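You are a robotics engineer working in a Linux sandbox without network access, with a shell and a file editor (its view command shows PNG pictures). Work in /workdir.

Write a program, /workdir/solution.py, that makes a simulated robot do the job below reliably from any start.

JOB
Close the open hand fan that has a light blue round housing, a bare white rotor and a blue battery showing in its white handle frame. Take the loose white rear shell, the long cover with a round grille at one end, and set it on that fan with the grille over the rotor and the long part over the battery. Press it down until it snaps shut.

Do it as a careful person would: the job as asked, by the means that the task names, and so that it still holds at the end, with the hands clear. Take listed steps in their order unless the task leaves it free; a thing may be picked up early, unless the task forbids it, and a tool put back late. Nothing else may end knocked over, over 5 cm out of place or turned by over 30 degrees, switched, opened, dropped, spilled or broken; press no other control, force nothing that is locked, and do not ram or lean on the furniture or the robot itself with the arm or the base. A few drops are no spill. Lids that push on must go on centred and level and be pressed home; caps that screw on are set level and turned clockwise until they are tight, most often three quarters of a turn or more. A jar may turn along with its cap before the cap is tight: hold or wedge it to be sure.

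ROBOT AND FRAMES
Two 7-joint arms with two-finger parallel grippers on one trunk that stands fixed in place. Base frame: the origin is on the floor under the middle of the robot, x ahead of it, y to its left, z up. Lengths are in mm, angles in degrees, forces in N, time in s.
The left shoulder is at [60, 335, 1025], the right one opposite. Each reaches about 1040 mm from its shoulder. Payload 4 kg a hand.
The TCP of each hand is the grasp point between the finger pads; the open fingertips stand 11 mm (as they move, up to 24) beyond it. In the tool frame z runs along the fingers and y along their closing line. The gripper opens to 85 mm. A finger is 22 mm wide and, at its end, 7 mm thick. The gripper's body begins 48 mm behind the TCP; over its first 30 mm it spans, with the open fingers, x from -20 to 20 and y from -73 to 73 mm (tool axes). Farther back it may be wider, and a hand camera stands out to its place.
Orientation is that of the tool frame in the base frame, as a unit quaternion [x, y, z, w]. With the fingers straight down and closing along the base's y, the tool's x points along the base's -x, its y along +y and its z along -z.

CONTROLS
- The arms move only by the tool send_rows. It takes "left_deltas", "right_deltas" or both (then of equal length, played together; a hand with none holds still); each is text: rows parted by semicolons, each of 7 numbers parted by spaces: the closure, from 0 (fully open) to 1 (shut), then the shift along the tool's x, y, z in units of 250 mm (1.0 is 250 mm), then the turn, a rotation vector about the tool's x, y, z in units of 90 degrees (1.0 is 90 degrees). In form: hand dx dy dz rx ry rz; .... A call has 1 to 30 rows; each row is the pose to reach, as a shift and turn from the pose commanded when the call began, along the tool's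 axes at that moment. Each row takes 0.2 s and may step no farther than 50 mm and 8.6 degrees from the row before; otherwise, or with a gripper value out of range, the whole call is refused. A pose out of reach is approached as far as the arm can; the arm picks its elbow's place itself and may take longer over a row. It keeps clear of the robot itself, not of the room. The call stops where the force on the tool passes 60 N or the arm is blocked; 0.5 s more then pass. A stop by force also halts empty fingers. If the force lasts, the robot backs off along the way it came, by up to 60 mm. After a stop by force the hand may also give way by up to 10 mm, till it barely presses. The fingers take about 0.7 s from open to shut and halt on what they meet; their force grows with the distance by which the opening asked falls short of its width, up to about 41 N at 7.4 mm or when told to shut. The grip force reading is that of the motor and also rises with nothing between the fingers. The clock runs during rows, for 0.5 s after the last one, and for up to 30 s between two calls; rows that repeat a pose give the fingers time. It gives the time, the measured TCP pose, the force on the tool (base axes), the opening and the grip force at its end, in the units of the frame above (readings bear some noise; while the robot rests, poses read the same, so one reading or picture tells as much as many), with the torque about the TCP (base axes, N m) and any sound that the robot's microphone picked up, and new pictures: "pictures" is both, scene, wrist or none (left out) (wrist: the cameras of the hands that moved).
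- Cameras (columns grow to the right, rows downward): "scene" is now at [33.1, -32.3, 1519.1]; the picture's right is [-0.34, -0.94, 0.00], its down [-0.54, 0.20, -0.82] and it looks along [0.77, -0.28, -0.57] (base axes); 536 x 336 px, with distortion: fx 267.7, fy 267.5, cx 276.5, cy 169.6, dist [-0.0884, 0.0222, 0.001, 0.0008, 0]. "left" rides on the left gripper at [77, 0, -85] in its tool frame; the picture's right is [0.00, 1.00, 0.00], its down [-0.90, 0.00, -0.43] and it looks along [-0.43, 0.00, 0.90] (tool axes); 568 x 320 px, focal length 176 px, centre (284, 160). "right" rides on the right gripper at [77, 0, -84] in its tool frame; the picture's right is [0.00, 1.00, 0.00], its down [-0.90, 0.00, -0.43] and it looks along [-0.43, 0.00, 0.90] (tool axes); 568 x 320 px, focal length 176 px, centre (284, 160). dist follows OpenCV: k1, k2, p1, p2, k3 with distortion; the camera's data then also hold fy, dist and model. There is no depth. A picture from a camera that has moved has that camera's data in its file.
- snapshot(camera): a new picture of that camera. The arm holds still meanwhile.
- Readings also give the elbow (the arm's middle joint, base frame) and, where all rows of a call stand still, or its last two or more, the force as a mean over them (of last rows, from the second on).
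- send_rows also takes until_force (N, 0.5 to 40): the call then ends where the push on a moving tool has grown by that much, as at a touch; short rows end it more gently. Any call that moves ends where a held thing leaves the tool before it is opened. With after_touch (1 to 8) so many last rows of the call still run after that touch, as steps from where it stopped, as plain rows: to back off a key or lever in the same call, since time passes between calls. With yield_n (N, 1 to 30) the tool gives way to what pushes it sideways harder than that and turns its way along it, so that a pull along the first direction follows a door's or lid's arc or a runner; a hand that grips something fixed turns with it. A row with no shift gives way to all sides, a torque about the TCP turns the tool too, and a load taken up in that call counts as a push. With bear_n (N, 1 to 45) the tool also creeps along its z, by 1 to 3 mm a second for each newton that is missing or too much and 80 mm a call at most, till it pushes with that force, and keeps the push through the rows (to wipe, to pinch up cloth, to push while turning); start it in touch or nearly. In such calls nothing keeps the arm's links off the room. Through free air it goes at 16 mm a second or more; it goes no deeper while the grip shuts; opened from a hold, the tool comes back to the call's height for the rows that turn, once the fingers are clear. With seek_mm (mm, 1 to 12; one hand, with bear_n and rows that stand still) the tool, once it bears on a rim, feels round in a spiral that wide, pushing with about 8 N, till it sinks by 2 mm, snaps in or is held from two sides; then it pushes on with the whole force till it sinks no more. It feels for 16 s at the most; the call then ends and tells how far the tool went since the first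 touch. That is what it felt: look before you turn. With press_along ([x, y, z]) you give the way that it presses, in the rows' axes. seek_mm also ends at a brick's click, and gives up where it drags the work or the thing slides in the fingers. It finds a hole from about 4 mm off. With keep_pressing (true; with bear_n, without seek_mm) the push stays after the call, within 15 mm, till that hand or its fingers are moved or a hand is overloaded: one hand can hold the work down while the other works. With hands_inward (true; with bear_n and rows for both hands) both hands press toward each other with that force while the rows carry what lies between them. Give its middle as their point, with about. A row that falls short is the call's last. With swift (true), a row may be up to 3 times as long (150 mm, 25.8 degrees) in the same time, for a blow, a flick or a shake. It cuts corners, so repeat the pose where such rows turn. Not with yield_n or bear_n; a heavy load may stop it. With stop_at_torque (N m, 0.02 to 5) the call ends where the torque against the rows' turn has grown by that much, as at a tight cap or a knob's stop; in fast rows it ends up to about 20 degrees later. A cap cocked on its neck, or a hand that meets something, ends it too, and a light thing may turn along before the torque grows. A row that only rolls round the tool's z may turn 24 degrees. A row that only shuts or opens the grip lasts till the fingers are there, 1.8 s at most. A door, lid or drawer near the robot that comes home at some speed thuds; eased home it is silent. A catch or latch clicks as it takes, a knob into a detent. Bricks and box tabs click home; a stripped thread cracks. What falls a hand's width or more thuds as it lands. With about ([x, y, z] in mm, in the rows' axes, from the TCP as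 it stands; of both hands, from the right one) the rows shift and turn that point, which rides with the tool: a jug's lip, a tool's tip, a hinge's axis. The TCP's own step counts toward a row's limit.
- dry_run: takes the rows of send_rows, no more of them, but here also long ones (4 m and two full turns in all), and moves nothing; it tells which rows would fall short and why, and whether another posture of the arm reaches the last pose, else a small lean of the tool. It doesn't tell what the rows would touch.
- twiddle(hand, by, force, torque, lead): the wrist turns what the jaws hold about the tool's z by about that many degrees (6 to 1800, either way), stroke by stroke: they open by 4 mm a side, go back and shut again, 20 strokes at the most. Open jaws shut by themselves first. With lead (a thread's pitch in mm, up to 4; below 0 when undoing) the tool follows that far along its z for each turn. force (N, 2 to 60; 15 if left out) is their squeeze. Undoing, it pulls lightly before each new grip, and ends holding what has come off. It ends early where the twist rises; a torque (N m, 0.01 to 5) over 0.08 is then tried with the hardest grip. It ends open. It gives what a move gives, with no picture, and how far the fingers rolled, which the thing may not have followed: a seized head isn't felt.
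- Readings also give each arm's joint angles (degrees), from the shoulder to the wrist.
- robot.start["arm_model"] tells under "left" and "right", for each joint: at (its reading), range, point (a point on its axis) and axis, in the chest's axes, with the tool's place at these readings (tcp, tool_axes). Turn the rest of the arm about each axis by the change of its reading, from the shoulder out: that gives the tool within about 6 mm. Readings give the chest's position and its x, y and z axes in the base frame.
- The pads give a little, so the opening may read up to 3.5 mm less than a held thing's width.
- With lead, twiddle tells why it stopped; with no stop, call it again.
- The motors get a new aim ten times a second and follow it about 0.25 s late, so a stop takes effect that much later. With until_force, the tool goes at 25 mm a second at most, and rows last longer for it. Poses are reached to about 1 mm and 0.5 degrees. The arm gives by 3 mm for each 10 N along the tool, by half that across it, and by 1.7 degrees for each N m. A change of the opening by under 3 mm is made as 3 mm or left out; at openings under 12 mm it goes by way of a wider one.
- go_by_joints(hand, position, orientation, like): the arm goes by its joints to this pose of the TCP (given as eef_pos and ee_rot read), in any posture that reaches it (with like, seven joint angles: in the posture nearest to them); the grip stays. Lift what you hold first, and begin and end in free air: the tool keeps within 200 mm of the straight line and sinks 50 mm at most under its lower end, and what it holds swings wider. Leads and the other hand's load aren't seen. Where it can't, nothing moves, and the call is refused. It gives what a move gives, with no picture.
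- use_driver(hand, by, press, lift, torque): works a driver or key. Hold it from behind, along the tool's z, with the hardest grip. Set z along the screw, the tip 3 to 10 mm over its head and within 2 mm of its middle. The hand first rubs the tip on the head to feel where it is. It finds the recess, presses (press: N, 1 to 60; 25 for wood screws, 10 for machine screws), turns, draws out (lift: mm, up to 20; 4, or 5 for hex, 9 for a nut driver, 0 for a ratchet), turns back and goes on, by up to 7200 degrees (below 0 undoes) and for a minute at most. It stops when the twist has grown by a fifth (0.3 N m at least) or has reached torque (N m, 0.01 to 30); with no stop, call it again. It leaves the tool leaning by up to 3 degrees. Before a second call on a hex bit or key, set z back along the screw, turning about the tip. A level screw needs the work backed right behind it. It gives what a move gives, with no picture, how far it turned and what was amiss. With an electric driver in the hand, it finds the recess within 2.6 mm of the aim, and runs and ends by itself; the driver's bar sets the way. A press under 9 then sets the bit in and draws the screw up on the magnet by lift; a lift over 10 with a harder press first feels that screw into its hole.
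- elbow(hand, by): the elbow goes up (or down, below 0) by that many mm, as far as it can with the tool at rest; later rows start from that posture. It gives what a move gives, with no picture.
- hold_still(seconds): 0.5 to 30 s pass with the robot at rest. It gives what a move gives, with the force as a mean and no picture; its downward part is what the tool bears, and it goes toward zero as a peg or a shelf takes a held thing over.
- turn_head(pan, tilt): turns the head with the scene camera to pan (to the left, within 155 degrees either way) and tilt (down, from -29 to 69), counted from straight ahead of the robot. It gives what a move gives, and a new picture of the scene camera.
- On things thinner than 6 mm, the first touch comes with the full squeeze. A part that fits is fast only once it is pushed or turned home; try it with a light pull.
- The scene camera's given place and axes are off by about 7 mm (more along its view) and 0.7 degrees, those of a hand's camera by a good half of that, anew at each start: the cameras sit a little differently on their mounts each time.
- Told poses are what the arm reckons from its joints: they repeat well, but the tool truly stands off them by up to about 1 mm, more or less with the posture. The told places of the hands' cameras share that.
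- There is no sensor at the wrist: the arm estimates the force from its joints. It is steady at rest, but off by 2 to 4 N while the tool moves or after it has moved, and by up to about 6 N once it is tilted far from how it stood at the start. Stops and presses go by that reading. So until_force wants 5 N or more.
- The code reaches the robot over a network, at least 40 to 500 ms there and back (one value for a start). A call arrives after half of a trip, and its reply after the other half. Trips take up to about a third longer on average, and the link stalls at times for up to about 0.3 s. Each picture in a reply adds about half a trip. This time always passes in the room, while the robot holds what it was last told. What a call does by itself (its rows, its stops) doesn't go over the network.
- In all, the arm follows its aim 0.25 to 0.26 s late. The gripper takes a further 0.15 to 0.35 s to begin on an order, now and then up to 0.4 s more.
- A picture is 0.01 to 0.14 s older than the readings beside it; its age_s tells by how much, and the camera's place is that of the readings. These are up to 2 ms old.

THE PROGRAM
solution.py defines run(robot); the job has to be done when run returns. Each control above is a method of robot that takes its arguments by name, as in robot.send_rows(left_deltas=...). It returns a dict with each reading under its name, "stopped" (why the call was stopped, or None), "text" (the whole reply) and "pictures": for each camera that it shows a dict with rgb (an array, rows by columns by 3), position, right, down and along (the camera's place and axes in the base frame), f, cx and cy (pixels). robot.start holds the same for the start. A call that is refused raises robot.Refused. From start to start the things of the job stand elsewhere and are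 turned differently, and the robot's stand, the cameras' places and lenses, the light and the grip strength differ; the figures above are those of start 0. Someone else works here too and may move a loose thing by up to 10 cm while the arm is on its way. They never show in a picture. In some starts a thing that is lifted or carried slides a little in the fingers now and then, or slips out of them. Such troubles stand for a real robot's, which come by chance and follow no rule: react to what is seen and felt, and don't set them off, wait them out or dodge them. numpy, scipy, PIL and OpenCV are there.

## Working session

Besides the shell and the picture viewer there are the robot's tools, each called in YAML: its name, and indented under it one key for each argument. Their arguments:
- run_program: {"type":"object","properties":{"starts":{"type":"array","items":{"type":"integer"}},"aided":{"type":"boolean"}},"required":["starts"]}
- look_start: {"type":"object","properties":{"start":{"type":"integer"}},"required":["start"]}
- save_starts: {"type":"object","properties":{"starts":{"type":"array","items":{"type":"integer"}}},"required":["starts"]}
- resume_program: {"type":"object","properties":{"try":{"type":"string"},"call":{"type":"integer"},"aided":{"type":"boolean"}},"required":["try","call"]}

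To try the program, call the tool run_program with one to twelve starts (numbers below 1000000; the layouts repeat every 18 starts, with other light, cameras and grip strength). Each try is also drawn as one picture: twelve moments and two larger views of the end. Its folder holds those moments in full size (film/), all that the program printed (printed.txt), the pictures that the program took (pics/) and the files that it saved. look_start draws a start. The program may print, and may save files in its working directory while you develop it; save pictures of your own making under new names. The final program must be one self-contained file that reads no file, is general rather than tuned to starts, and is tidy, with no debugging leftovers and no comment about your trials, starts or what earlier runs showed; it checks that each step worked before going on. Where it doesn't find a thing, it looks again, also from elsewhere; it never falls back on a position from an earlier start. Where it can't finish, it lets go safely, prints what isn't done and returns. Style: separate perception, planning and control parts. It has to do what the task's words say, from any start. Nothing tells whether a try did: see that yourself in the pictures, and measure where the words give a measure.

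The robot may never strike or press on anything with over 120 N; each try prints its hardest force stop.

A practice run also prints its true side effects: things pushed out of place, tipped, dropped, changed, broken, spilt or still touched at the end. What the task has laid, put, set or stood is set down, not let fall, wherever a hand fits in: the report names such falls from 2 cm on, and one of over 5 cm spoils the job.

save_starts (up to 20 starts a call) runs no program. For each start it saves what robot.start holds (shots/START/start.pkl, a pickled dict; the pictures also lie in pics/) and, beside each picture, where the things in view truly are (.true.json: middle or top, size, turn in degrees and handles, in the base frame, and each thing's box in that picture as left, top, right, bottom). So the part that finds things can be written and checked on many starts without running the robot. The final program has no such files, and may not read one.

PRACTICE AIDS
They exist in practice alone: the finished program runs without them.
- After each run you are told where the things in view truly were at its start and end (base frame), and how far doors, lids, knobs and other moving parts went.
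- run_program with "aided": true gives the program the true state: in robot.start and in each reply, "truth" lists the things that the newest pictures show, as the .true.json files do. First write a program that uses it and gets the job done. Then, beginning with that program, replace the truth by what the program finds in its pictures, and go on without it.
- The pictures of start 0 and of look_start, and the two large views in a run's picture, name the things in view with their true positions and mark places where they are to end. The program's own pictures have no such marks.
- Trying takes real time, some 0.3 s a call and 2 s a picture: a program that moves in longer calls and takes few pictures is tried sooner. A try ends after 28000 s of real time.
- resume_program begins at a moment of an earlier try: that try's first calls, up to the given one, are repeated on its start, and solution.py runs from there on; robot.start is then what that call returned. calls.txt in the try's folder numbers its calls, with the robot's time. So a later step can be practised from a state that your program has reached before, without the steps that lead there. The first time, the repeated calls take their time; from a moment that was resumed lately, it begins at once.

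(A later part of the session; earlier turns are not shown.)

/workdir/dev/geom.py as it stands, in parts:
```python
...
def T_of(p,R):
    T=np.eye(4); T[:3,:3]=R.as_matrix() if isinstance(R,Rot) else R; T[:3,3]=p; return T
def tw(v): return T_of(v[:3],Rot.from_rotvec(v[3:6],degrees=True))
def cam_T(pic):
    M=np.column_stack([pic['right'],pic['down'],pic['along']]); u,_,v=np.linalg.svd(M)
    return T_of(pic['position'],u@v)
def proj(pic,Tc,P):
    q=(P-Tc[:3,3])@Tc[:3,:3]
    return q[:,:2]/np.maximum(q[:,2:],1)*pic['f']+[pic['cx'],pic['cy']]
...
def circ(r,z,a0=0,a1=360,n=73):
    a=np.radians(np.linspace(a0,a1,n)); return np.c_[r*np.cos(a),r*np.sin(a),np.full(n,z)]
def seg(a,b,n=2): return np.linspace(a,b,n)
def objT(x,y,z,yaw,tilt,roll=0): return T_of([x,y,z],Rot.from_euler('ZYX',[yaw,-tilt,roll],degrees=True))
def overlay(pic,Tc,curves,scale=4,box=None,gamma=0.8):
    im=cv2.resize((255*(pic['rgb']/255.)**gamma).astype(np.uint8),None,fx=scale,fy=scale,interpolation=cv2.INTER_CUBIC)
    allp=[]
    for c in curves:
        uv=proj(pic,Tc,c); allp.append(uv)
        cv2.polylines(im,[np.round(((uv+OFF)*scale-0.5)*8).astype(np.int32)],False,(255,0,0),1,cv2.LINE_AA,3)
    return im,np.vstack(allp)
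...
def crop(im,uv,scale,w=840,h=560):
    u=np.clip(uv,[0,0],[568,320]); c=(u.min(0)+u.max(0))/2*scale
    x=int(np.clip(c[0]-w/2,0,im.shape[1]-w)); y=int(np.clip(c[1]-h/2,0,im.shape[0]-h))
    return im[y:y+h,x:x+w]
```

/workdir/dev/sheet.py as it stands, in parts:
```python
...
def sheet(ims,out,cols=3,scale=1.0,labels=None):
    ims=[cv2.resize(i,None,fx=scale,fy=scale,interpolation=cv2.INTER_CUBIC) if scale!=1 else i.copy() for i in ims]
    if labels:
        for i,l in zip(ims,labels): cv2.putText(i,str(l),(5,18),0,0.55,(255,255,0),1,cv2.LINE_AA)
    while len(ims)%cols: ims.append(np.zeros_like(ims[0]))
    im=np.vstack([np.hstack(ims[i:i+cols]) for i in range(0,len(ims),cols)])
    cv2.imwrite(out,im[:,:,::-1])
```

View /workdir/dev/b.png

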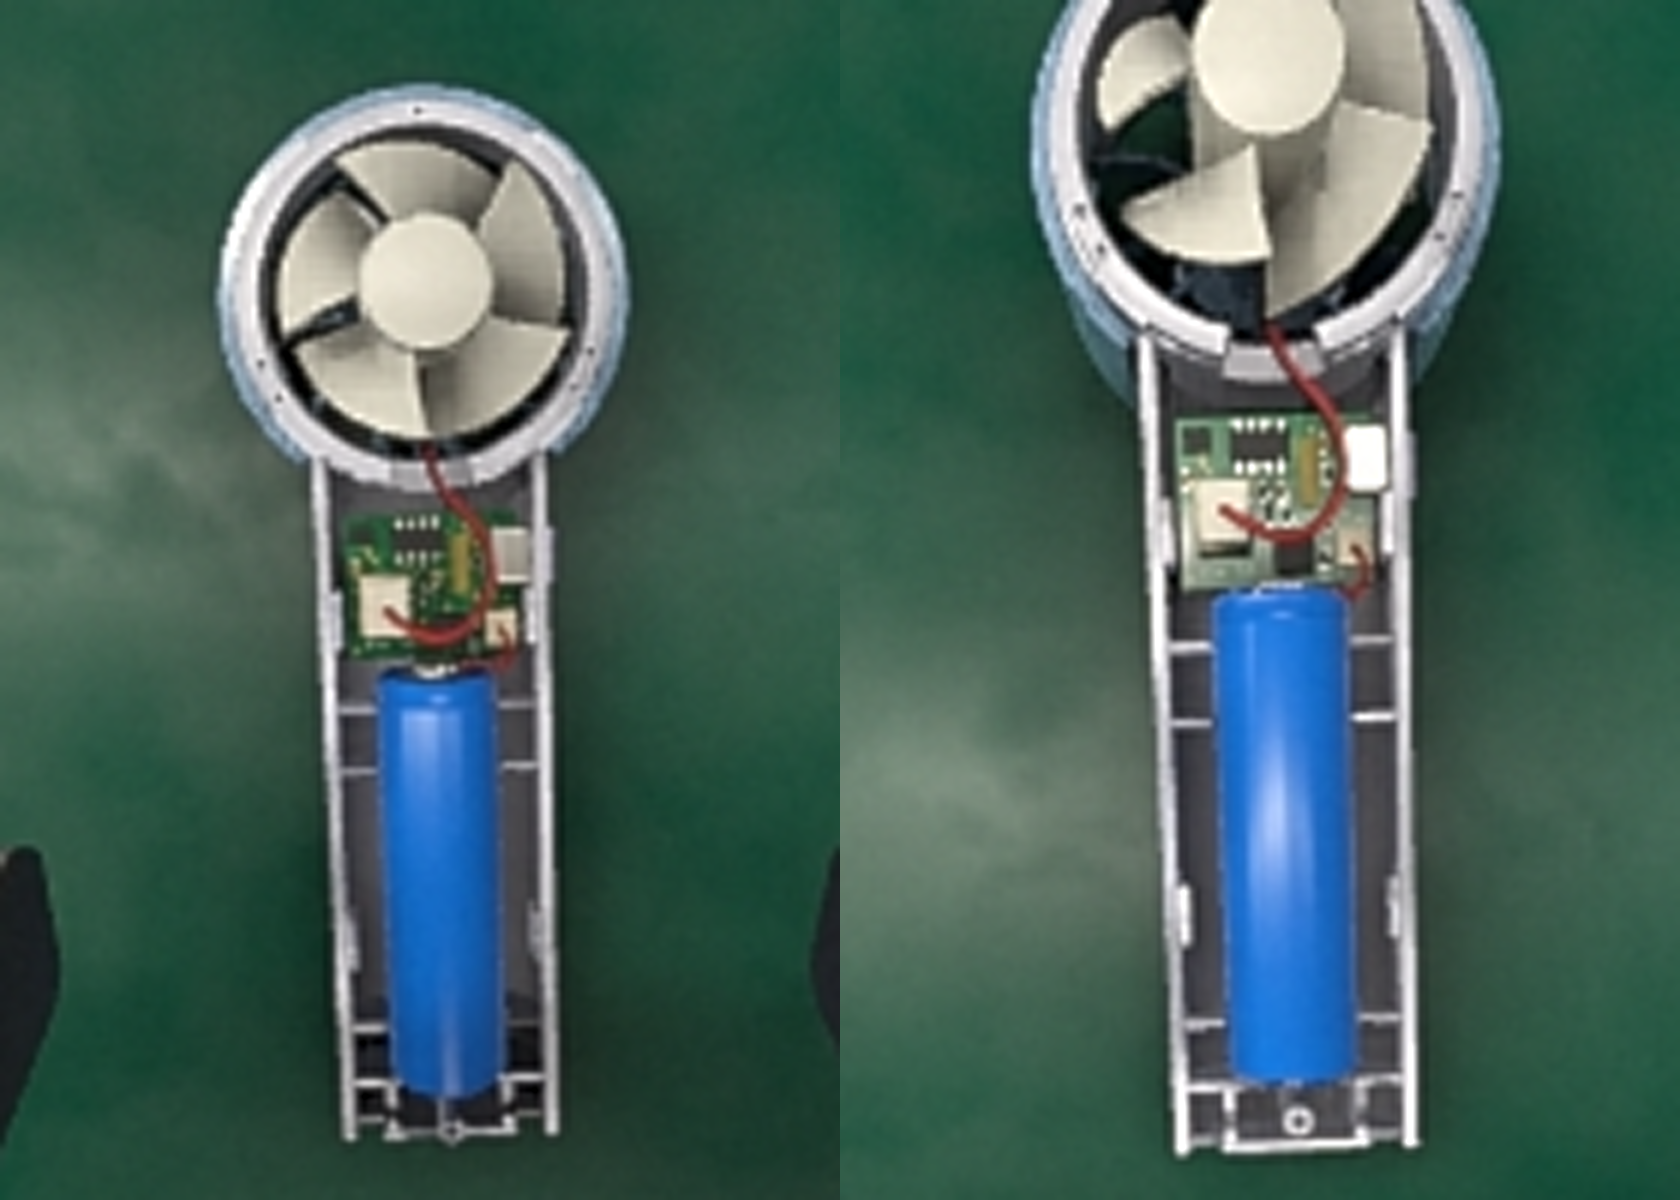

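```bash
cd /workdir && cat > dev/bundle.py <<'EOF'
import sys; sys.path.insert(0,'dev')
from geom import *; from sheet import sheet
np.set_printoptions(precision=2,suppress=True,linewidth=200)
G0=dict(Rrim=30,Hs=34,Rb=29.5,Ri=26,W=17,h1=7,w2=15,h2=9.5,w3=13,h3=12,L=126,Lt=130,wt=11,ht=12,
        Rh=29.5,Hh=26,Rr=27,Hr=4,Rin=23,Wf=17,hf=8,Lf=130,wf3=12,hf3=12,Win=15.2,Rhub=8.5,Hhub=17,Rbat=9,zbat=-1,xb0=-53,xb1=-118)
KEYS=list(G0)
def cyl(r,z0,z1,n=64):
    a=np.arange(n)*2*np.pi/n
    return np.array([[r*np.cos(t),r*np.sin(t),z] for z in (z0,z1) for t in a]) if 0 else np.vstack([np.c_[r*np.cos(a),r*np.sin(a),np.full(n,z)] for z in (z0,z1)])
def prism(x0,x1,prof): return np.array([[x,s*y,z] for x in (x0,x1) for y,z in prof for s in (1,-1)],float)
def model(name,g):
    if name=='shell':
        sol=[cyl(g['Rrim'],g['Hs']-1,g['Hs']),cyl(g['Rb'],0,g['Hs']-1),prism(-g['L'],-20,[(g['W'],0),(g['W'],g['h1']),(g['w2'],g['h2']),(g['w3'],g['h3'])]),prism(-g['Lt'],-120,[(g['wt'],0),(g['wt'],g['ht'])])]
        occ=[prism(-3,3,[(31.5,-15),(31.5,14)])]
        ex=[('rimin',circ(g['Ri'],g['Hs'],n=49),-1)]
    else:
        a=np.arange(32)*2*np.pi/32
        sol=[cyl(g['Rh'],-g['Hh'],0),cyl(g['Rr'],0,g['Hr']),prism(-g['Lf'],-20,[(g['Wf'],0),(g['Wf'],-g['hf']),(g['wf3'],-g['hf3'])])]
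        occ=[cyl(21.5,4,17.5),prism(-127,-50,[(9,0),(5,9.5)])]
        ex=[('ringin',circ(g['Rin'],g['Hr'],-160,160,n=49),-1),('wallin',seg([-g['Lf']+10,g['Win'],0],[-55,g['Win'],0],25),-1),('wallin',seg([-55,-g['Win'],0],[-g['Lf']+10,-g['Win'],0],25),-1),('hub',circ(g['Rhub'],g['Hhub'],n=25),1)]
    return sol,occ,ex
def inside(hull,uv,margin):
    e=np.roll(hull,-1,0)-hull; n=np.c_[e[:,1],-e[:,0]]; n/=np.linalg.norm(n,axis=1)[:,None]+1e-12
    if np.mean(np.sum((hull-hull.mean(0))*n,1))<0: n=-n
    return ((uv@n.T-np.sum(hull*n,1)).max(1)<margin)
def samples(name,g,pic,Tco):
    sol,occ,ex=model(name,g)
    V=np.vstack(sol+[e[1] for e in ex]); uv=proj(pic,Tco,V)
    depth=((V-Tco[:3,3])@Tco[:3,:3])[:,2]
    hulls=[];idx=[];o=0
    for s in sol:
        h=cv2.convexHull(uv[o:o+len(s)].astype(np.float32),returnPoints=False)[:,0]+o; idx.append(h); hulls.append(uv[h]); o+=len(s)
    oh=[]
    for s in occ:
        u=proj(pic,Tco,s); oh.append(u[cv2.convexHull(u.astype(np.float32),returnPoints=False)[:,0]])
    out=[]
    for k,h in enumerate(idx):
        c=uv[h].mean(0); rows=[]
        for i,j in zip(h,np.roll(h,-1)):
            if min(depth[i],depth[j])<10: continue
            d=uv[j]-uv[i]; l=np.linalg.norm(d); n=np.array([d[1],-d[0]])/l
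            if n@(uv[i]-c)<0: n=-n
            m=max(1,int(l/2.5))
            for t in (np.arange(m)+.5)/m: rows.append((i,j,t,*n,1,0))
        if not rows: continue
        r=np.array(rows); P=V[r[:,0].astype(int)]*(1-r[:,2:3])+V[r[:,1].astype(int)]*r[:,2:3]; u=proj(pic,Tco,P)
        ok=np.ones(len(r),bool)
        for kk,hh in enumerate(hulls):
            if kk!=k: ok&=~inside(hh,u,0.05 if kk+k==1 else 2)
        for hh in oh: ok&=~inside(hh,u,1)
        out.append(r[ok])
    cam=Tco[:3,3]
    for nm,c,pol in ex:
        v=cam-c.mean(0)
        if v[2]/np.linalg.norm(v)>0.9:
            rows=[]
            for i in range(o,o+len(c)-1):
                d=uv[i+1]-uv[i]; n=np.array([-d[1],d[0]])/np.linalg.norm(d)
                if nm=='wallin': n=-n
                rows.append((i,i+1,.5,*n,pol,1))
            r=np.array(rows)
            if nm=='ringin': r=r[~inside(oh[0],uv[r[:,0].astype(int)],0.5)]
            out.append(r)
        o+=len(c)
    return np.vstack(out)
def pts(name,g,r):
    sol,occ,ex=model(name,g); V=np.vstack(sol+[e[1] for e in ex])
    return V[r[:,0].astype(int)]*(1-r[:,2:3])+V[r[:,1].astype(int)]*r[:,2:3]
def find(pic,uv,r,reach):
    rgb=pic['rgb'].astype(float)
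    Y=rgb@[.299,.587,.114]; Y=gaussian_filter(Y,0.5)
    green=gaussian_filter((rgb[...,1]-0.65*rgb[...,0]-0.35*rgb[...,2])/(rgb[...,1]+15),1)
    s=np.arange(-reach-1,reach+1.01,0.25); n=r[:,3:5]; t=np.c_[-n[:,1],n[:,0]]
    def smp(im,u): return map_coordinates(im,[u[...,1]-0.5+OFFS,u[...,0]-0.5+OFFS],order=1,mode='nearest')
    P=uv[:,None]+s[None,:,None]*n[:,None]
    prof=sum(smp(Y,P+k*t[:,None]) for k in (-.7,0,.7))/3
    gr=(prof[:,:-4]-prof[:,4:])*r[:,5:6]; ss=s[2:-2]
    gin=smp(green,P-2.5*n[:,None])[:,2:-2]; gout=smp(green,P+3*n[:,None])[:,2:-2]
    gate=np.where(r[:,6:7]>0,1,np.clip((gout-gin)/0.1,0,1)*(gout>0.07))
    sc=gr*gate*np.exp(-0.5*(ss/reach)**2)
    k=np.clip(sc.argmax(1),2,len(ss)-3); i=np.arange(len(k))
    for _ in range(3): k=np.clip(k+np.argmax(np.c_[gr[i,k-1],gr[i,k],gr[i,k+1]],1)-1,2,len(ss)-3)
    a,b,c=gr[i,k-2],gr[i,k],gr[i,k+2]
    off=ss[k]+np.clip(0.25*(a-c)/np.minimum(a-2*b+c,-1e-6),-.5,.5)
    ok=(sc.max(1)>8)&(abs(off)<reach)&(uv[:,0]>4)&(uv[:,0]<564)&(uv[:,1]>4)&(uv[:,1]<316)
    fm=(uv[:,1]>185)&(abs(uv[:,0]-284)>50)|(uv[:,1]>285)
    return uv+off[:,None]*n,ok&~fm
OFFS=0.0
if __name__=='__main__':
    A=pickle.load(open('runs/004_start2/shots.pkl','rb')); B=pickle.load(open('runs/003_start2/shots.pkl','rb'))
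    views=[]
    for tag,pic,_ in A:
        hand=1 if (' R' in tag or tag in('fan front','fan front2','fan 45') or tag.startswith('fan top')) else 0
        views.append((tag,pic,hand,['shell','fan'] if tag in('shell top','fan top','fan top head') else [tag.split()[0]]))
    for i in (0,1,3,4,9,10,12,14,17,18,20,26): views.append((B[i][0],B[i][1],0,['shell','fan'] if i in (0,1,12,14) else [B[i][0].split('_')[0]]))
    T0={'shell':objT(783.8,120,774.2,0,6),'fan':objT(836.3,-70.2,789,2,7.4)}
    nv=len(views); ng=len(KEYS)
    x=np.zeros(24+ng+6*nv+4)
    def unpack(x):
        g={k:G0[k]+x[24+i] for i,k in enumerate(KEYS)}
        T={'shell':T0['shell']@tw(x[:6]),'fan':T0['fan']@tw(x[6:12])}
        C=[cam_T(v[1])@tw(x[12+6*v[2]:18+6*v[2]])@tw(x[24+ng+6*i:30+ng+6*i]) for i,v in enumerate(views)]
        return g,T,C
    def pf(pic,x,h): return dict(pic,f=pic['f']*(1+x[-4+h]/100))
    for it,reach in enumerate((10,8,5,3,2,2)):
        g,T,C=unpack(x); M=[]
        for i,v in enumerate(views):
            for nm in v[3]:
                Tco=np.linalg.inv(T[nm])@C[i]; pic=pf(v[1],x,v[2]); r=samples(nm,g,pic,Tco); uv=proj(pic,Tco,pts(nm,g,r))
                if it<3: keep=r[:,6]==0; r,uv=r[keep],uv[keep]
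                f,ok=find(pic,uv,r,reach); M.append((i,nm,r[ok],f[ok]))
        sig=np.r_[[50]*12,[3,3,3,.4,.4,.4]*2,[0.05 if it<2 else 1.5]*ng,[.3,.3,.3,.05,.05,.05]*nv,.5,.5,.3,.3]
        def res(x):
            g,T,C=unpack(x); out=[]; V={}
            for nm in T:
                sol,occ,ex=model(nm,g); V[nm]=np.vstack(sol+[e[1] for e in ex])
            for i,nm,r,f in M:
                P=V[nm][r[:,0].astype(int)]*(1-r[:,2:3])+V[nm][r[:,1].astype(int)]*r[:,2:3]
                uv=proj(pf(views[i][1],x,views[i][2]),np.linalg.inv(T[nm])@C[i],P)
                out.append(np.sum((uv-f)*r[:,3:5],1)+x[-2+views[i][2]]*r[:,5])
            return out
        def full(x):
            e=np.concatenate(res(x)); s=reach/6
            return np.r_[np.sign(e)*s*np.sqrt(np.log1p((e/s)**2)),x/sig]
        x=least_squares(full,x,max_nfev=8,x_scale=np.minimum(sig,1)).x
        e=res(x); print(it,np.median(abs(np.concatenate(e))),sum(map(len,e)))
    g,T,C=unpack(x)
    print({k:round(float(v),2) for k,v in g.items()})
    for k,t in T.items(): print(k,t[:3,3],Rot.from_matrix(t[:3,:3]).as_euler('ZYX',degrees=True))
    print(x[12:18],x[18:24],x[-4:])
    for (i,nm,r,f),ee in zip(M,e): print(views[i][0],nm,len(ee),round(np.median(abs(ee)),2),x[24+ng+6*i:30+ng+6*i])
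    pickle.dump((g,T,C,x,[v[0] for v in views]),open('dev/bundle.pkl','wb'))
    for name,keys in (('a',['shell top','shell side R tail','shell side L','shell side R','shell front','shell side R head']),('b',['fan top','fan top tail','fan side L','fan side L high','fan front','fan 45'])):
        ims=[]
        for i,nm,r,f in M:
            if views[i][0] in keys and views[i][0].startswith(nm):
                pic=pf(views[i][1],x,views[i][2])
                im,_=overlay(pic,C[i],[np.zeros((2,3))],3)
                Tco=np.linalg.inv(T[nm])@C[i]; rr=samples(nm,g,pic,Tco); uv=proj(pic,Tco,pts(nm,g,rr))
                for u in uv: cv2.circle(im,tuple(np.round((u*3-.5)*8).astype(int)),8,(255,0,0),-1,cv2.LINE_AA,3)
                for u in f: cv2.circle(im,tuple(np.round((u*3-.5)*8).astype(int)),6,(255,255,0),-1,cv2.LINE_AA,3)
                ims.append(crop(im,uv,3))
        sheet(ims,f'dev/{name}.png',2,1)
EOF
time python3 dev/bundle.py
```

```text
0 0.19421640696444928 4599
1 0.17387754535989314 4756
2 0.14635712558184866 4717
3 0.1374790620415971 5021
4 0.13388569731613453 4948
5 0.12800224366614416 4914
{'Rrim': 30.07, 'Hs': 33.98, 'Rb': 29.21, 'Ri': 27.18, 'W': 17.03, 'h1': 7.14, 'w2': 15.0, 'h2': 9.5, 'w3': 13.54, 'h3': 11.91, 'L': 124.19, 'Lt': 130.14, 'wt': 10.46, 'ht': 12.5, 'Rh': 29.48, 'Hh': 26.19, 'Rr': 26.98, 'Hr': 3.72, 'Rin': 23.15, 'Wf': 17.07, 'hf': 9.54, 'Lf': 130.38, 'wf3': 13.52, 'hf3': 12.21, 'Win': 15.41, 'Rhub': 8.28, 'Hhub': 17.32, 'Rbat': 9.0, 'zbat': -1.0, 'xb0': -53.0, 'xb1': -118.0}
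shell [783.02 119.23 772.91] [ 0.01 -6.19 -0.05]
fan [837.5  -72.17 788.43] [ 1.85 -7.11  0.47]
[ 0.78 -1.23  0.68  0.29 -0.43  0.04] [-2.07 -6.06  3.05 -0.09 -0.47  0.08] [ 0.05 -0.16  0.18  0.18]
shell front shell 114 0.15 [ 0.12 -0.21 -0.07  0.01  0.01  0.  ]
shell -45 shell 264 0.06 [ 0.24  0.21 -0.17 -0.    0.01 -0.02]
shell side L shell 168 0.1 [-0.03 -0.19 -0.04  0.01 -0.   -0.  ]
shell side L head shell 190 0.1 [ 0.1  -0.32  0.03  0.01  0.01 -0.01]
fan side L fan 87 0.2 [ 0.03 -0.05 -0.06  0.    0.01 -0.01]
fan side L head fan 89 0.2 [ 0.1   0.3   0.18 -0.01  0.01 -0.  ]
fan side L tail fan 147 0.14 [ 0.24 -0.    0.24 -0.    0.02 -0.02]
fan side L high fan 145 0.09 [ 0.08 -0.09  0.13 -0.   -0.01  0.02]
shell top shell 185 0.09 [ 0.44 -0.22 -0.24  0.02  0.06 -0.01]
shell top fan 93 0.17 [ 0.44 -0.22 -0.24  0.02  0.06 -0.01]
shell top head shell 166 0.09 [ 0.35 -0.15 -0.02  0.01  0.03 -0.01]
shell top tail shell 137 0.16 [ 0.42 -0.08 -0.17  0.01  0.03  0.01]
fan front fan 112 0.39 [ 0.48 -0.57 -0.41  0.02  0.02  0.01]
fan front2 fan 64 0.5 [ 0.47 -0.02 -0.06  0.    0.03  0.  ]
fan 45 fan 55 0.28 [ 0.03 -0.36 -0.05  0.02  0.   -0.  ]
shell side R shell 145 0.13 [ 0.27  0.11 -0.11 -0.    0.02  0.  ]
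shell side R head shell 202 0.14 [ 0.41 -0.   -0.18 -0.    0.02  0.  ]
shell side R tail shell 214 0.15 [ 0.31  0.39  0.78 -0.01  0.05 -0.03]
fan top shell 15 0.63 [-0.66  0.03  0.02  0.   -0.05  0.01]
fan top fan 229 0.15 [-0.66  0.03  0.02  0.   -0.05  0.01]
fan top head shell 0 nan [-0.63  0.15  0.04 -0.01 -0.05  0.02]
fan top head fan 165 0.15 [-0.63  0.15  0.04 -0.01 -0.05  0.02]
fan top tail fan 189 0.16 [-0.71  0.22 -0.   -0.02 -0.05 -0.  ]
shell_0_0_900 shell 118 0.11 [ 0.14 -0.12  0.2   0.01  0.03  0.01]
shell_0_0_900 fan 45 0.15 [ 0.14 -0.12  0.2   0.01  0.03  0.01]
shell_0_0_850 shell 142 0.1 [ 0.15  0.16  0.14 -0.01  0.02  0.01]
shell_0_0_850 fan 35 0.12 [ 0.15  0.16  0.14 -0.01  0.02  0.01]
shell_0_-25_850 shell 128 0.08 [ 0.06 -0.16 -0.01  0.02  0.    0.01]
shell_-45_0_850 shell 129 0.11 [ 0.28  0.14  0.05 -0.02  0.02  0.01]
shell_45_0_850 shell 128 0.16 [-0.22  0.05  0.03 -0.   -0.02  0.  ]
shell_90_0_850 shell 127 0.13 [-0.02 -0.18 -0.07  0.02  0.   -0.  ]
shell_45_0_900 shell 115 0.19 [-0.14  0.01 -0.2   0.01 -0.03 -0.  ]
shell_45_0_900 fan 121 0.24 [-0.14  0.01 -0.2   0.01 -0.03 -0.  ]
fan_0_0_900 shell 109 0.23 [-0.04  0.1  -0.09 -0.01 -0.    0.  ]
fan_0_0_900 fan 53 0.07 [-0.04  0.1  -0.09 -0.01 -0.    0.  ]
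fan_0_-25_850 fan 111 0.35 [-0.7   0.27  0.15 -0.02 -0.06 -0.01]
fan_-45_0_850 fan 119 0.18 [-0.73  0.19 -0.02 -0.02 -0.06 -0.  ]
fan_-90_-30_850 fan 114 0.09 [-0.12  0.2   0.04 -0.02 -0.01  0.  ]
fan_45_0_900 fan 145 0.16 [-0.74  0.1  -0.03 -0.01 -0.06 -0.  ]
numpy/_core/fromnumeric.py:3860: RuntimeWarning: Mean of empty slice.
  return _methods._mean(a, axis=axis, dtype=dtype,
numpy/_core/_methods.py:144: RuntimeWarning: invalid value encountered in scalar divide
  ret = ret.dtype.type(ret / rcount)

real	0m54.234s
user	1m4.560s
sys	0m0.626s
```

```bash
cd /workdir && python3 - <<'EOF'
s=open('dev/bundle.py').read()
a=s.index("        def full(x):"); b=s.index("        e=res(x); print(it")
s=s[:a]+'''        e0=np.concatenate(res(x)); J=np.column_stack([(np.concatenate(res(x+1e-3*np.eye(len(x))[k]))-e0)/1e-3 for k in range(len(x))])
        dx=np.zeros(len(x)); sc=max(reach/6,.25)
        for _ in range(30):
            e=e0+J@dx; w=1/(1+(e/sc)**2)/0.4**2
            dx=-np.linalg.solve(J.T@(J*w[:,None])+np.diag(1/sig**2),J.T@(w*e0)+x/sig**2)
        x=x+dx
'''+s[b:]
s=s.replace("(10,8,5,3,2,2)","(10,8,5,3,2,2,2,2)")
open('dev/bundle.py','w').write(s)
EOF
time python3 dev/bundle.py 2>/dev/null
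```

```text
0 0.20733507451257266 4599
1 0.16043055988886262 4748
2 0.13393620159630806 4739
3 0.1227659364612221 5036
4 0.11971691426345524 5004
5 0.12062108371513752 4988
6 0.12255209626348854 4994
7 0.12148298642018562 4984
{'Rrim': 29.97, 'Hs': 33.52, 'Rb': 29.3, 'Ri': 27.32, 'W': 16.89, 'h1': 6.9, 'w2': 14.84, 'h2': 9.36, 'w3': 12.71, 'h3': 11.96, 'L': 124.35, 'Lt': 130.28, 'wt': 10.34, 'ht': 12.32, 'Rh': 29.34, 'Hh': 25.34, 'Rr': 27.04, 'Hr': 3.56, 'Rin': 23.16, 'Wf': 16.99, 'hf': 8.76, 'Lf': 130.12, 'wf3': 11.37, 'hf3': 12.8, 'Win': 15.43, 'Rhub': 8.21, 'Hhub': 17.26, 'Rbat': 9.0, 'zbat': -1.0, 'xb0': -53.0, 'xb1': -118.0}
shell [783.45 118.97 773.08] [-0.09 -6.34 -0.11]
fan [837.02 -71.96 788.42] [ 1.95 -7.3  -0.3 ]
[ 0.85 -1.54  1.54  0.19 -0.44  0.16] [-2.53 -6.3   3.09 -0.12 -0.11  0.07] [-0.3   0.08  0.34  0.26]
shell front shell 115 0.12 [-0.14 -0.47 -0.13  0.02  0.03  0.01]
shell -45 shell 265 0.05 [ 0.21  0.29 -0.01 -0.02 -0.   -0.  ]
shell side L shell 170 0.12 [ 0.34 -0.03 -0.46  0.    0.02  0.01]
shell side L head shell 187 0.15 [ 0.58 -0.17 -0.24 -0.01  0.04 -0.04]
fan side L fan 86 0.16 [ 0.39 -0.08  0.26  0.01  0.    0.04]
fan side L head fan 87 0.15 [ 0.13  0.41  0.45 -0.    0.02 -0.03]
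fan side L tail fan 147 0.11 [ 0.37 -0.32  0.79 -0.    0.05 -0.05]
fan side L high fan 154 0.14 [ 0.59 -0.08  0.75 -0.03 -0.02  0.05]
shell top shell 187 0.09 [ 0.43 -0.43 -0.48  0.07  0.11 -0.01]
shell top fan 91 0.15 [ 0.43 -0.43 -0.48  0.07  0.11 -0.01]
shell top head shell 168 0.08 [ 0.51 -0.44 -0.18  0.03  0.05 -0.03]
shell top tail shell 135 0.16 [ 0.47 -0.29 -0.65  0.03  0.03  0.02]
fan front fan 116 0.18 [ 0.43 -0.94 -1.06  0.06  0.05 -0.  ]
fan front2 fan 61 0.17 [ 0.62 -0.26 -0.71  0.02  0.05 -0.  ]
fan 45 fan 65 0.15 [ 0.71 -0.73 -0.14  0.03  0.04  0.02]
shell side R shell 147 0.15 [ 0.45  0.06  0.32 -0.01  0.01 -0.01]
shell side R head shell 216 0.14 [ 0.98 -0.21  0.52 -0.01  0.04  0.04]
shell side R tail shell 222 0.13 [ 0.54 -0.01  1.05  0.    0.04 -0.01]
fan top shell 26 0.23 [-1.33  0.6   0.08 -0.   -0.07 -0.07]
fan top fan 228 0.17 [-1.33  0.6   0.08 -0.   -0.07 -0.07]
fan top head shell 0 nan [-1.23  0.74  0.11 -0.05 -0.09  0.02]
fan top head fan 168 0.16 [-1.23  0.74  0.11 -0.05 -0.09  0.02]
fan top tail fan 189 0.18 [-1.2   0.69 -0.15 -0.05 -0.08  0.01]
shell_0_0_900 shell 117 0.08 [-0.06 -0.07  0.27  0.01  0.03  0.04]
shell_0_0_900 fan 44 0.11 [-0.06 -0.07  0.27  0.01  0.03  0.04]
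shell_0_0_850 shell 142 0.08 [ 0.08  0.33  0.05 -0.02 -0.03  0.02]
shell_0_0_850 fan 34 0.14 [ 0.08  0.33  0.05 -0.02 -0.03  0.02]
shell_0_-25_850 shell 127 0.08 [-0.11 -0.19 -0.04  0.02 -0.01  0.  ]
shell_-45_0_850 shell 131 0.09 [ 0.29  0.33  0.11 -0.04  0.03  0.02]
shell_45_0_850 shell 130 0.14 [-0.57  0.09 -0.08 -0.01 -0.05 -0.  ]
shell_90_0_850 shell 128 0.14 [-0.3  -0.37 -0.41  0.04 -0.02 -0.02]
shell_45_0_900 shell 116 0.13 [-0.32  0.1  -0.33  0.04 -0.06 -0.03]
shell_45_0_900 fan 120 0.16 [-0.32  0.1  -0.33  0.04 -0.06 -0.03]
fan_0_0_900 shell 113 0.21 [-0.31  0.12 -0.21 -0.01  0.01  0.03]
fan_0_0_900 fan 52 0.08 [-0.31  0.12 -0.21 -0.01  0.01  0.03]
fan_0_-25_850 fan 112 0.18 [-0.97  0.26  0.35 -0.04 -0.06 -0.02]
fan_-45_0_850 fan 120 0.16 [-0.94  0.15 -0.18 -0.03 -0.08 -0.01]
fan_-90_-30_850 fan 123 0.1 [ 0.24  0.74  0.64 -0.05 -0.   -0.  ]
fan_45_0_900 fan 145 0.13 [-0.91  0.08 -0.28 -0.01 -0.07 -0.01]
real	0m18.429s
user	0m20.864s
sys	0m0.222s
```

View /workdir/dev/b.png

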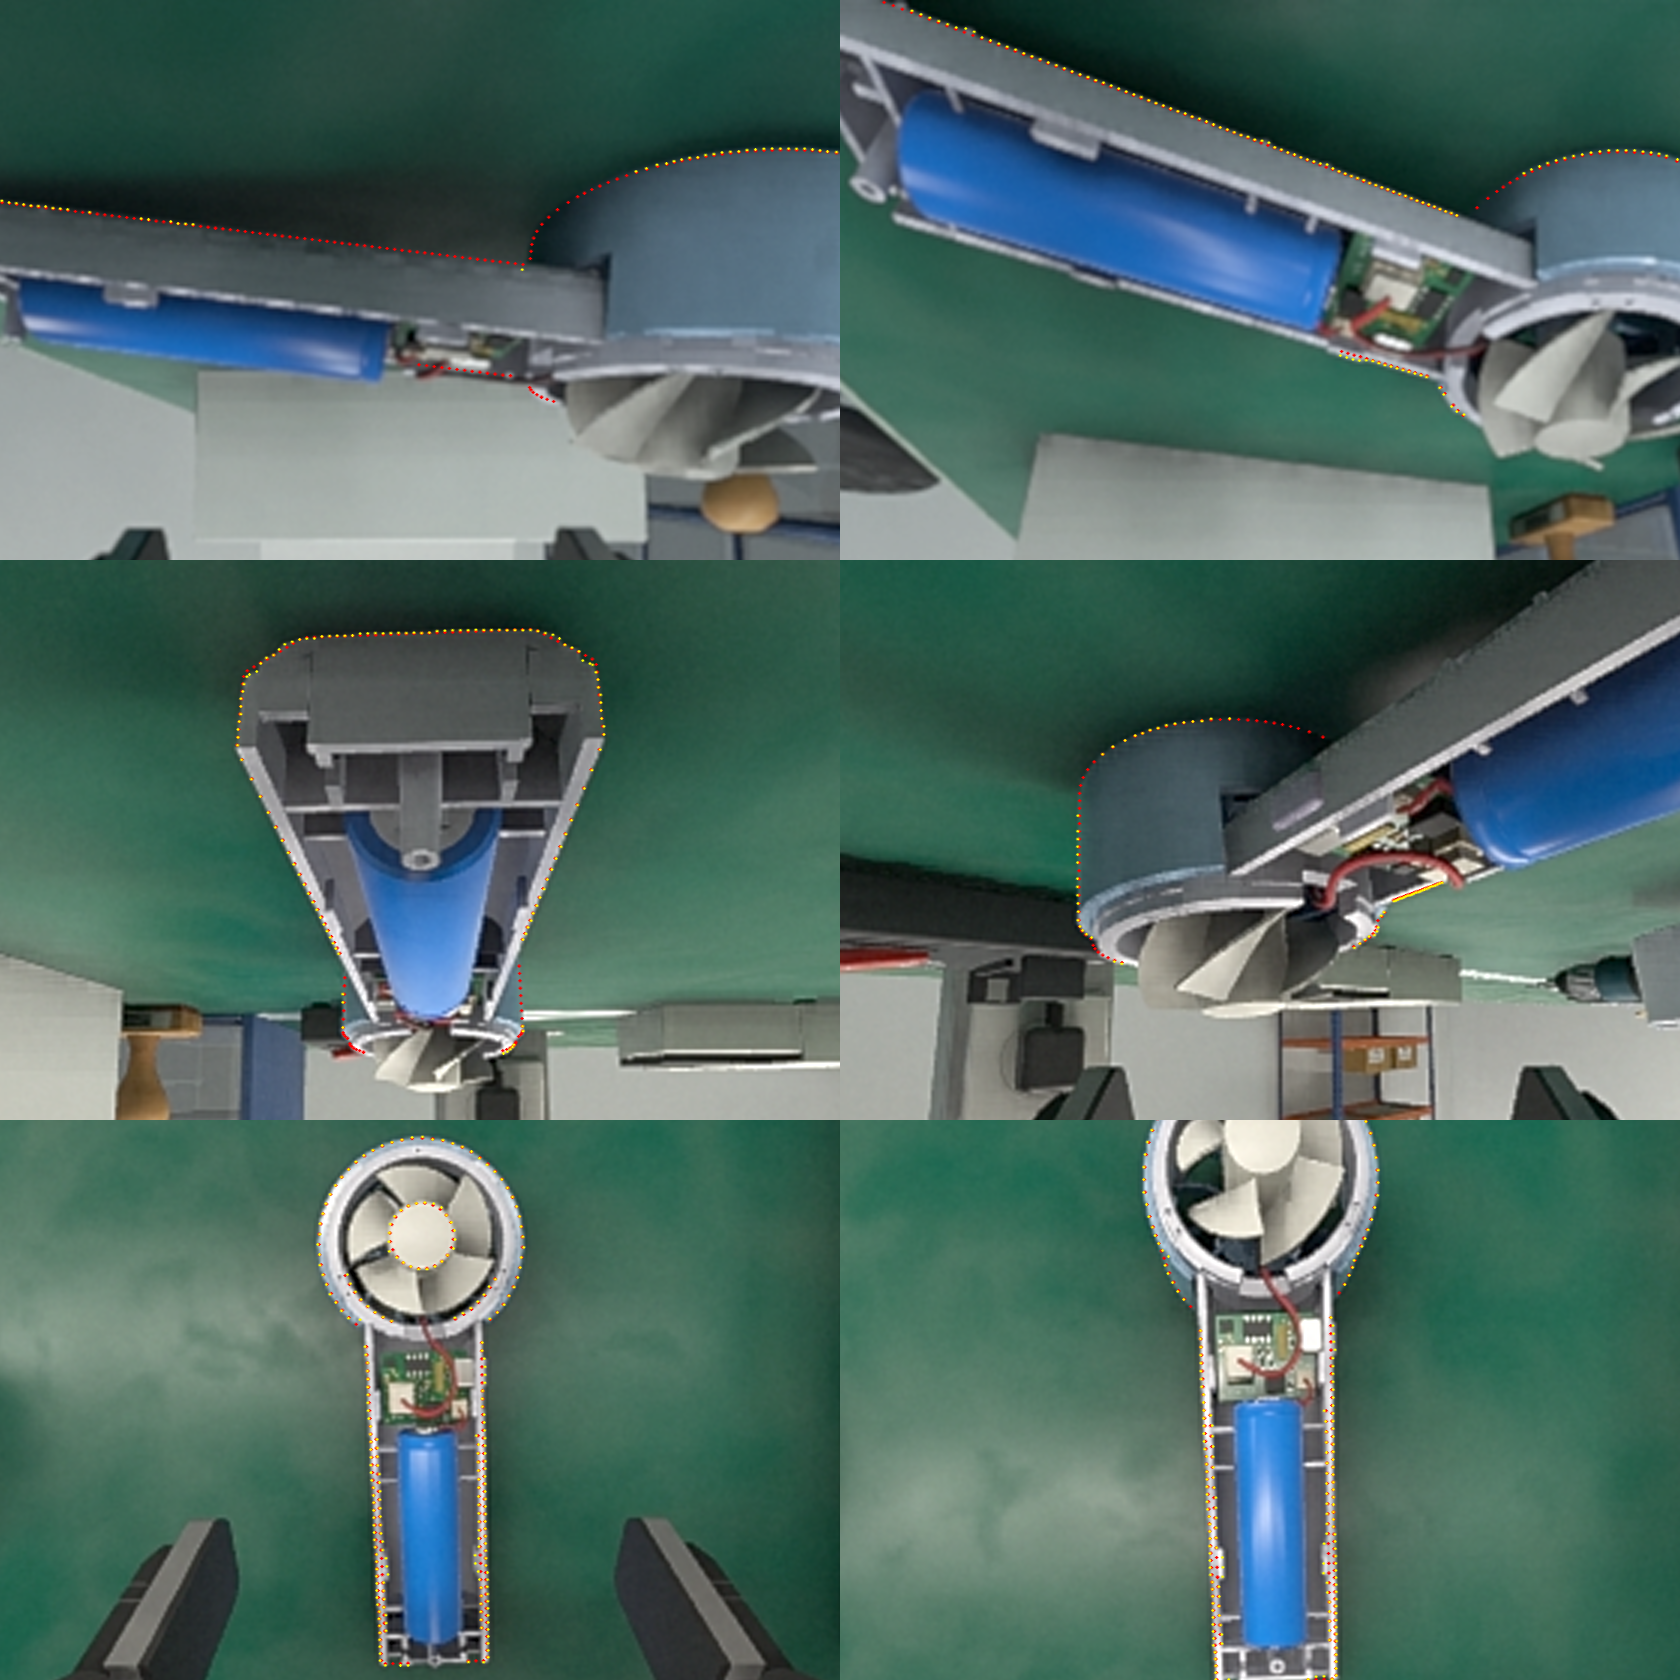

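```bash
cd /workdir && cat > dev/ov2.py <<'EOF'
import sys; sys.path.insert(0,'dev')
from geom import *; from sheet import sheet
S={s[0]:s[1] for s in pickle.load(open('runs/004_start2/shots.pkl','rb'))}
g,T,C,x,tags=pickle.load(open('dev/bundle.pkl','rb'))
st=pickle.load(open('shots/2/start.pkl','rb'))
ims=[]
for h,hand,k in ((0,'left','shell top'),(1,'right','fan top head'),(0,'left','shell side L head'),(1,'right','shell side R head')):
    Tt=T_of(st[hand+'_eef_pos'],Rot.from_quat(st[hand+'_ee_rot']))
    X=np.linalg.inv(Tt)@cam_T(st['pictures'][hand]); print(np.round(X,3))
    X=X@tw(x[12+6*h:18+6*h]); print(np.round(X,3))
    cur=[]
    for s in (1,-1):
        for y in (42.6,49.6): cur.append(np.array([[-11,s*y,-26],[-11,s*y,11],[11,s*y,11],[11,s*y,-26]]))
        for xx in (-11,11): cur.append(np.array([[xx,s*42.6,11],[xx,s*49.6,11]]))
    im,uv=overlay(S[k],X,cur,7,gamma=0.55)
    ims.append(im[180*7:280*7,160*7:410*7])
sheet(ims[:2],'dev/a.png',1)
sheet(ims[2:],'dev/b.png',1)
EOF
python3 dev/ov2.py
```

```text
[[-2.0000e-03 -9.0300e-01 -4.3000e-01  7.7633e+01]
 [ 1.0000e+00 -1.0000e-03 -2.0000e-03  2.0000e-01]
 [ 1.0000e-03 -4.3000e-01  9.0300e-01 -8.3755e+01]
 [ 0.0000e+00  0.0000e+00  0.0000e+00  1.0000e+00]]
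[[-8.0000e-03 -9.0400e-01 -4.2700e-01  7.8358e+01]
 [ 1.0000e+00 -4.0000e-03 -1.0000e-02  1.0480e+00]
 [ 7.0000e-03 -4.2700e-01  9.0400e-01 -8.1697e+01]
 [ 0.0000e+00  0.0000e+00  0.0000e+00  1.0000e+00]]
[[-1.0000e-03 -9.0200e-01 -4.3100e-01  7.6297e+01]
 [ 1.0000e+00 -1.0000e-03 -0.0000e+00 -1.6910e+00]
 [-0.0000e+00 -4.3100e-01  9.0200e-01 -8.4694e+01]
 [ 0.0000e+00  0.0000e+00  0.0000e+00  1.0000e+00]]
[[-3.0000e-03 -9.0100e-01 -4.3300e-01  8.0653e+01]
 [ 1.0000e+00 -2.0000e-03 -2.0000e-03 -4.2190e+00]
 [ 1.0000e-03 -4.3300e-01  9.0100e-01 -7.9186e+01]
 [ 0.0000e+00  0.0000e+00  0.0000e+00  1.0000e+00]]
[[-2.0000e-03 -9.0300e-01 -4.3000e-01  7.7633e+01]
 [ 1.0000e+00 -1.0000e-03 -2.0000e-03  2.0000e-01]
 [ 1.0000e-03 -4.3000e-01  9.0300e-01 -8.3755e+01]
 [ 0.0000e+00  0.0000e+00  0.0000e+00  1.0000e+00]]
[[-8.0000e-03 -9.0400e-01 -4.2700e-01  7.8358e+01]
 [ 1.0000e+00 -4.0000e-03 -1.0000e-02  1.0480e+00]
 [ 7.0000e-03 -4.2700e-01  9.0400e-01 -8.1697e+01]
 [ 0.0000e+00  0.0000e+00  0.0000e+00  1.0000e+00]]
[[-1.0000e-03 -9.0200e-01 -4.3100e-01  7.6297e+01]
 [ 1.0000e+00 -1.0000e-03 -0.0000e+00 -1.6910e+00]
 [-0.0000e+00 -4.3100e-01  9.0200e-01 -8.4694e+01]
 [ 0.0000e+00  0.0000e+00  0.0000e+00  1.0000e+00]]
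[[-3.0000e-03 -9.0100e-01 -4.3300e-01  8.0653e+01]
 [ 1.0000e+00 -2.0000e-03 -2.0000e-03 -4.2190e+00]
 [ 1.0000e-03 -4.3300e-01  9.0100e-01 -7.9186e+01]
 [ 0.0000e+00  0.0000e+00  0.0000e+00  1.0000e+00]]
```

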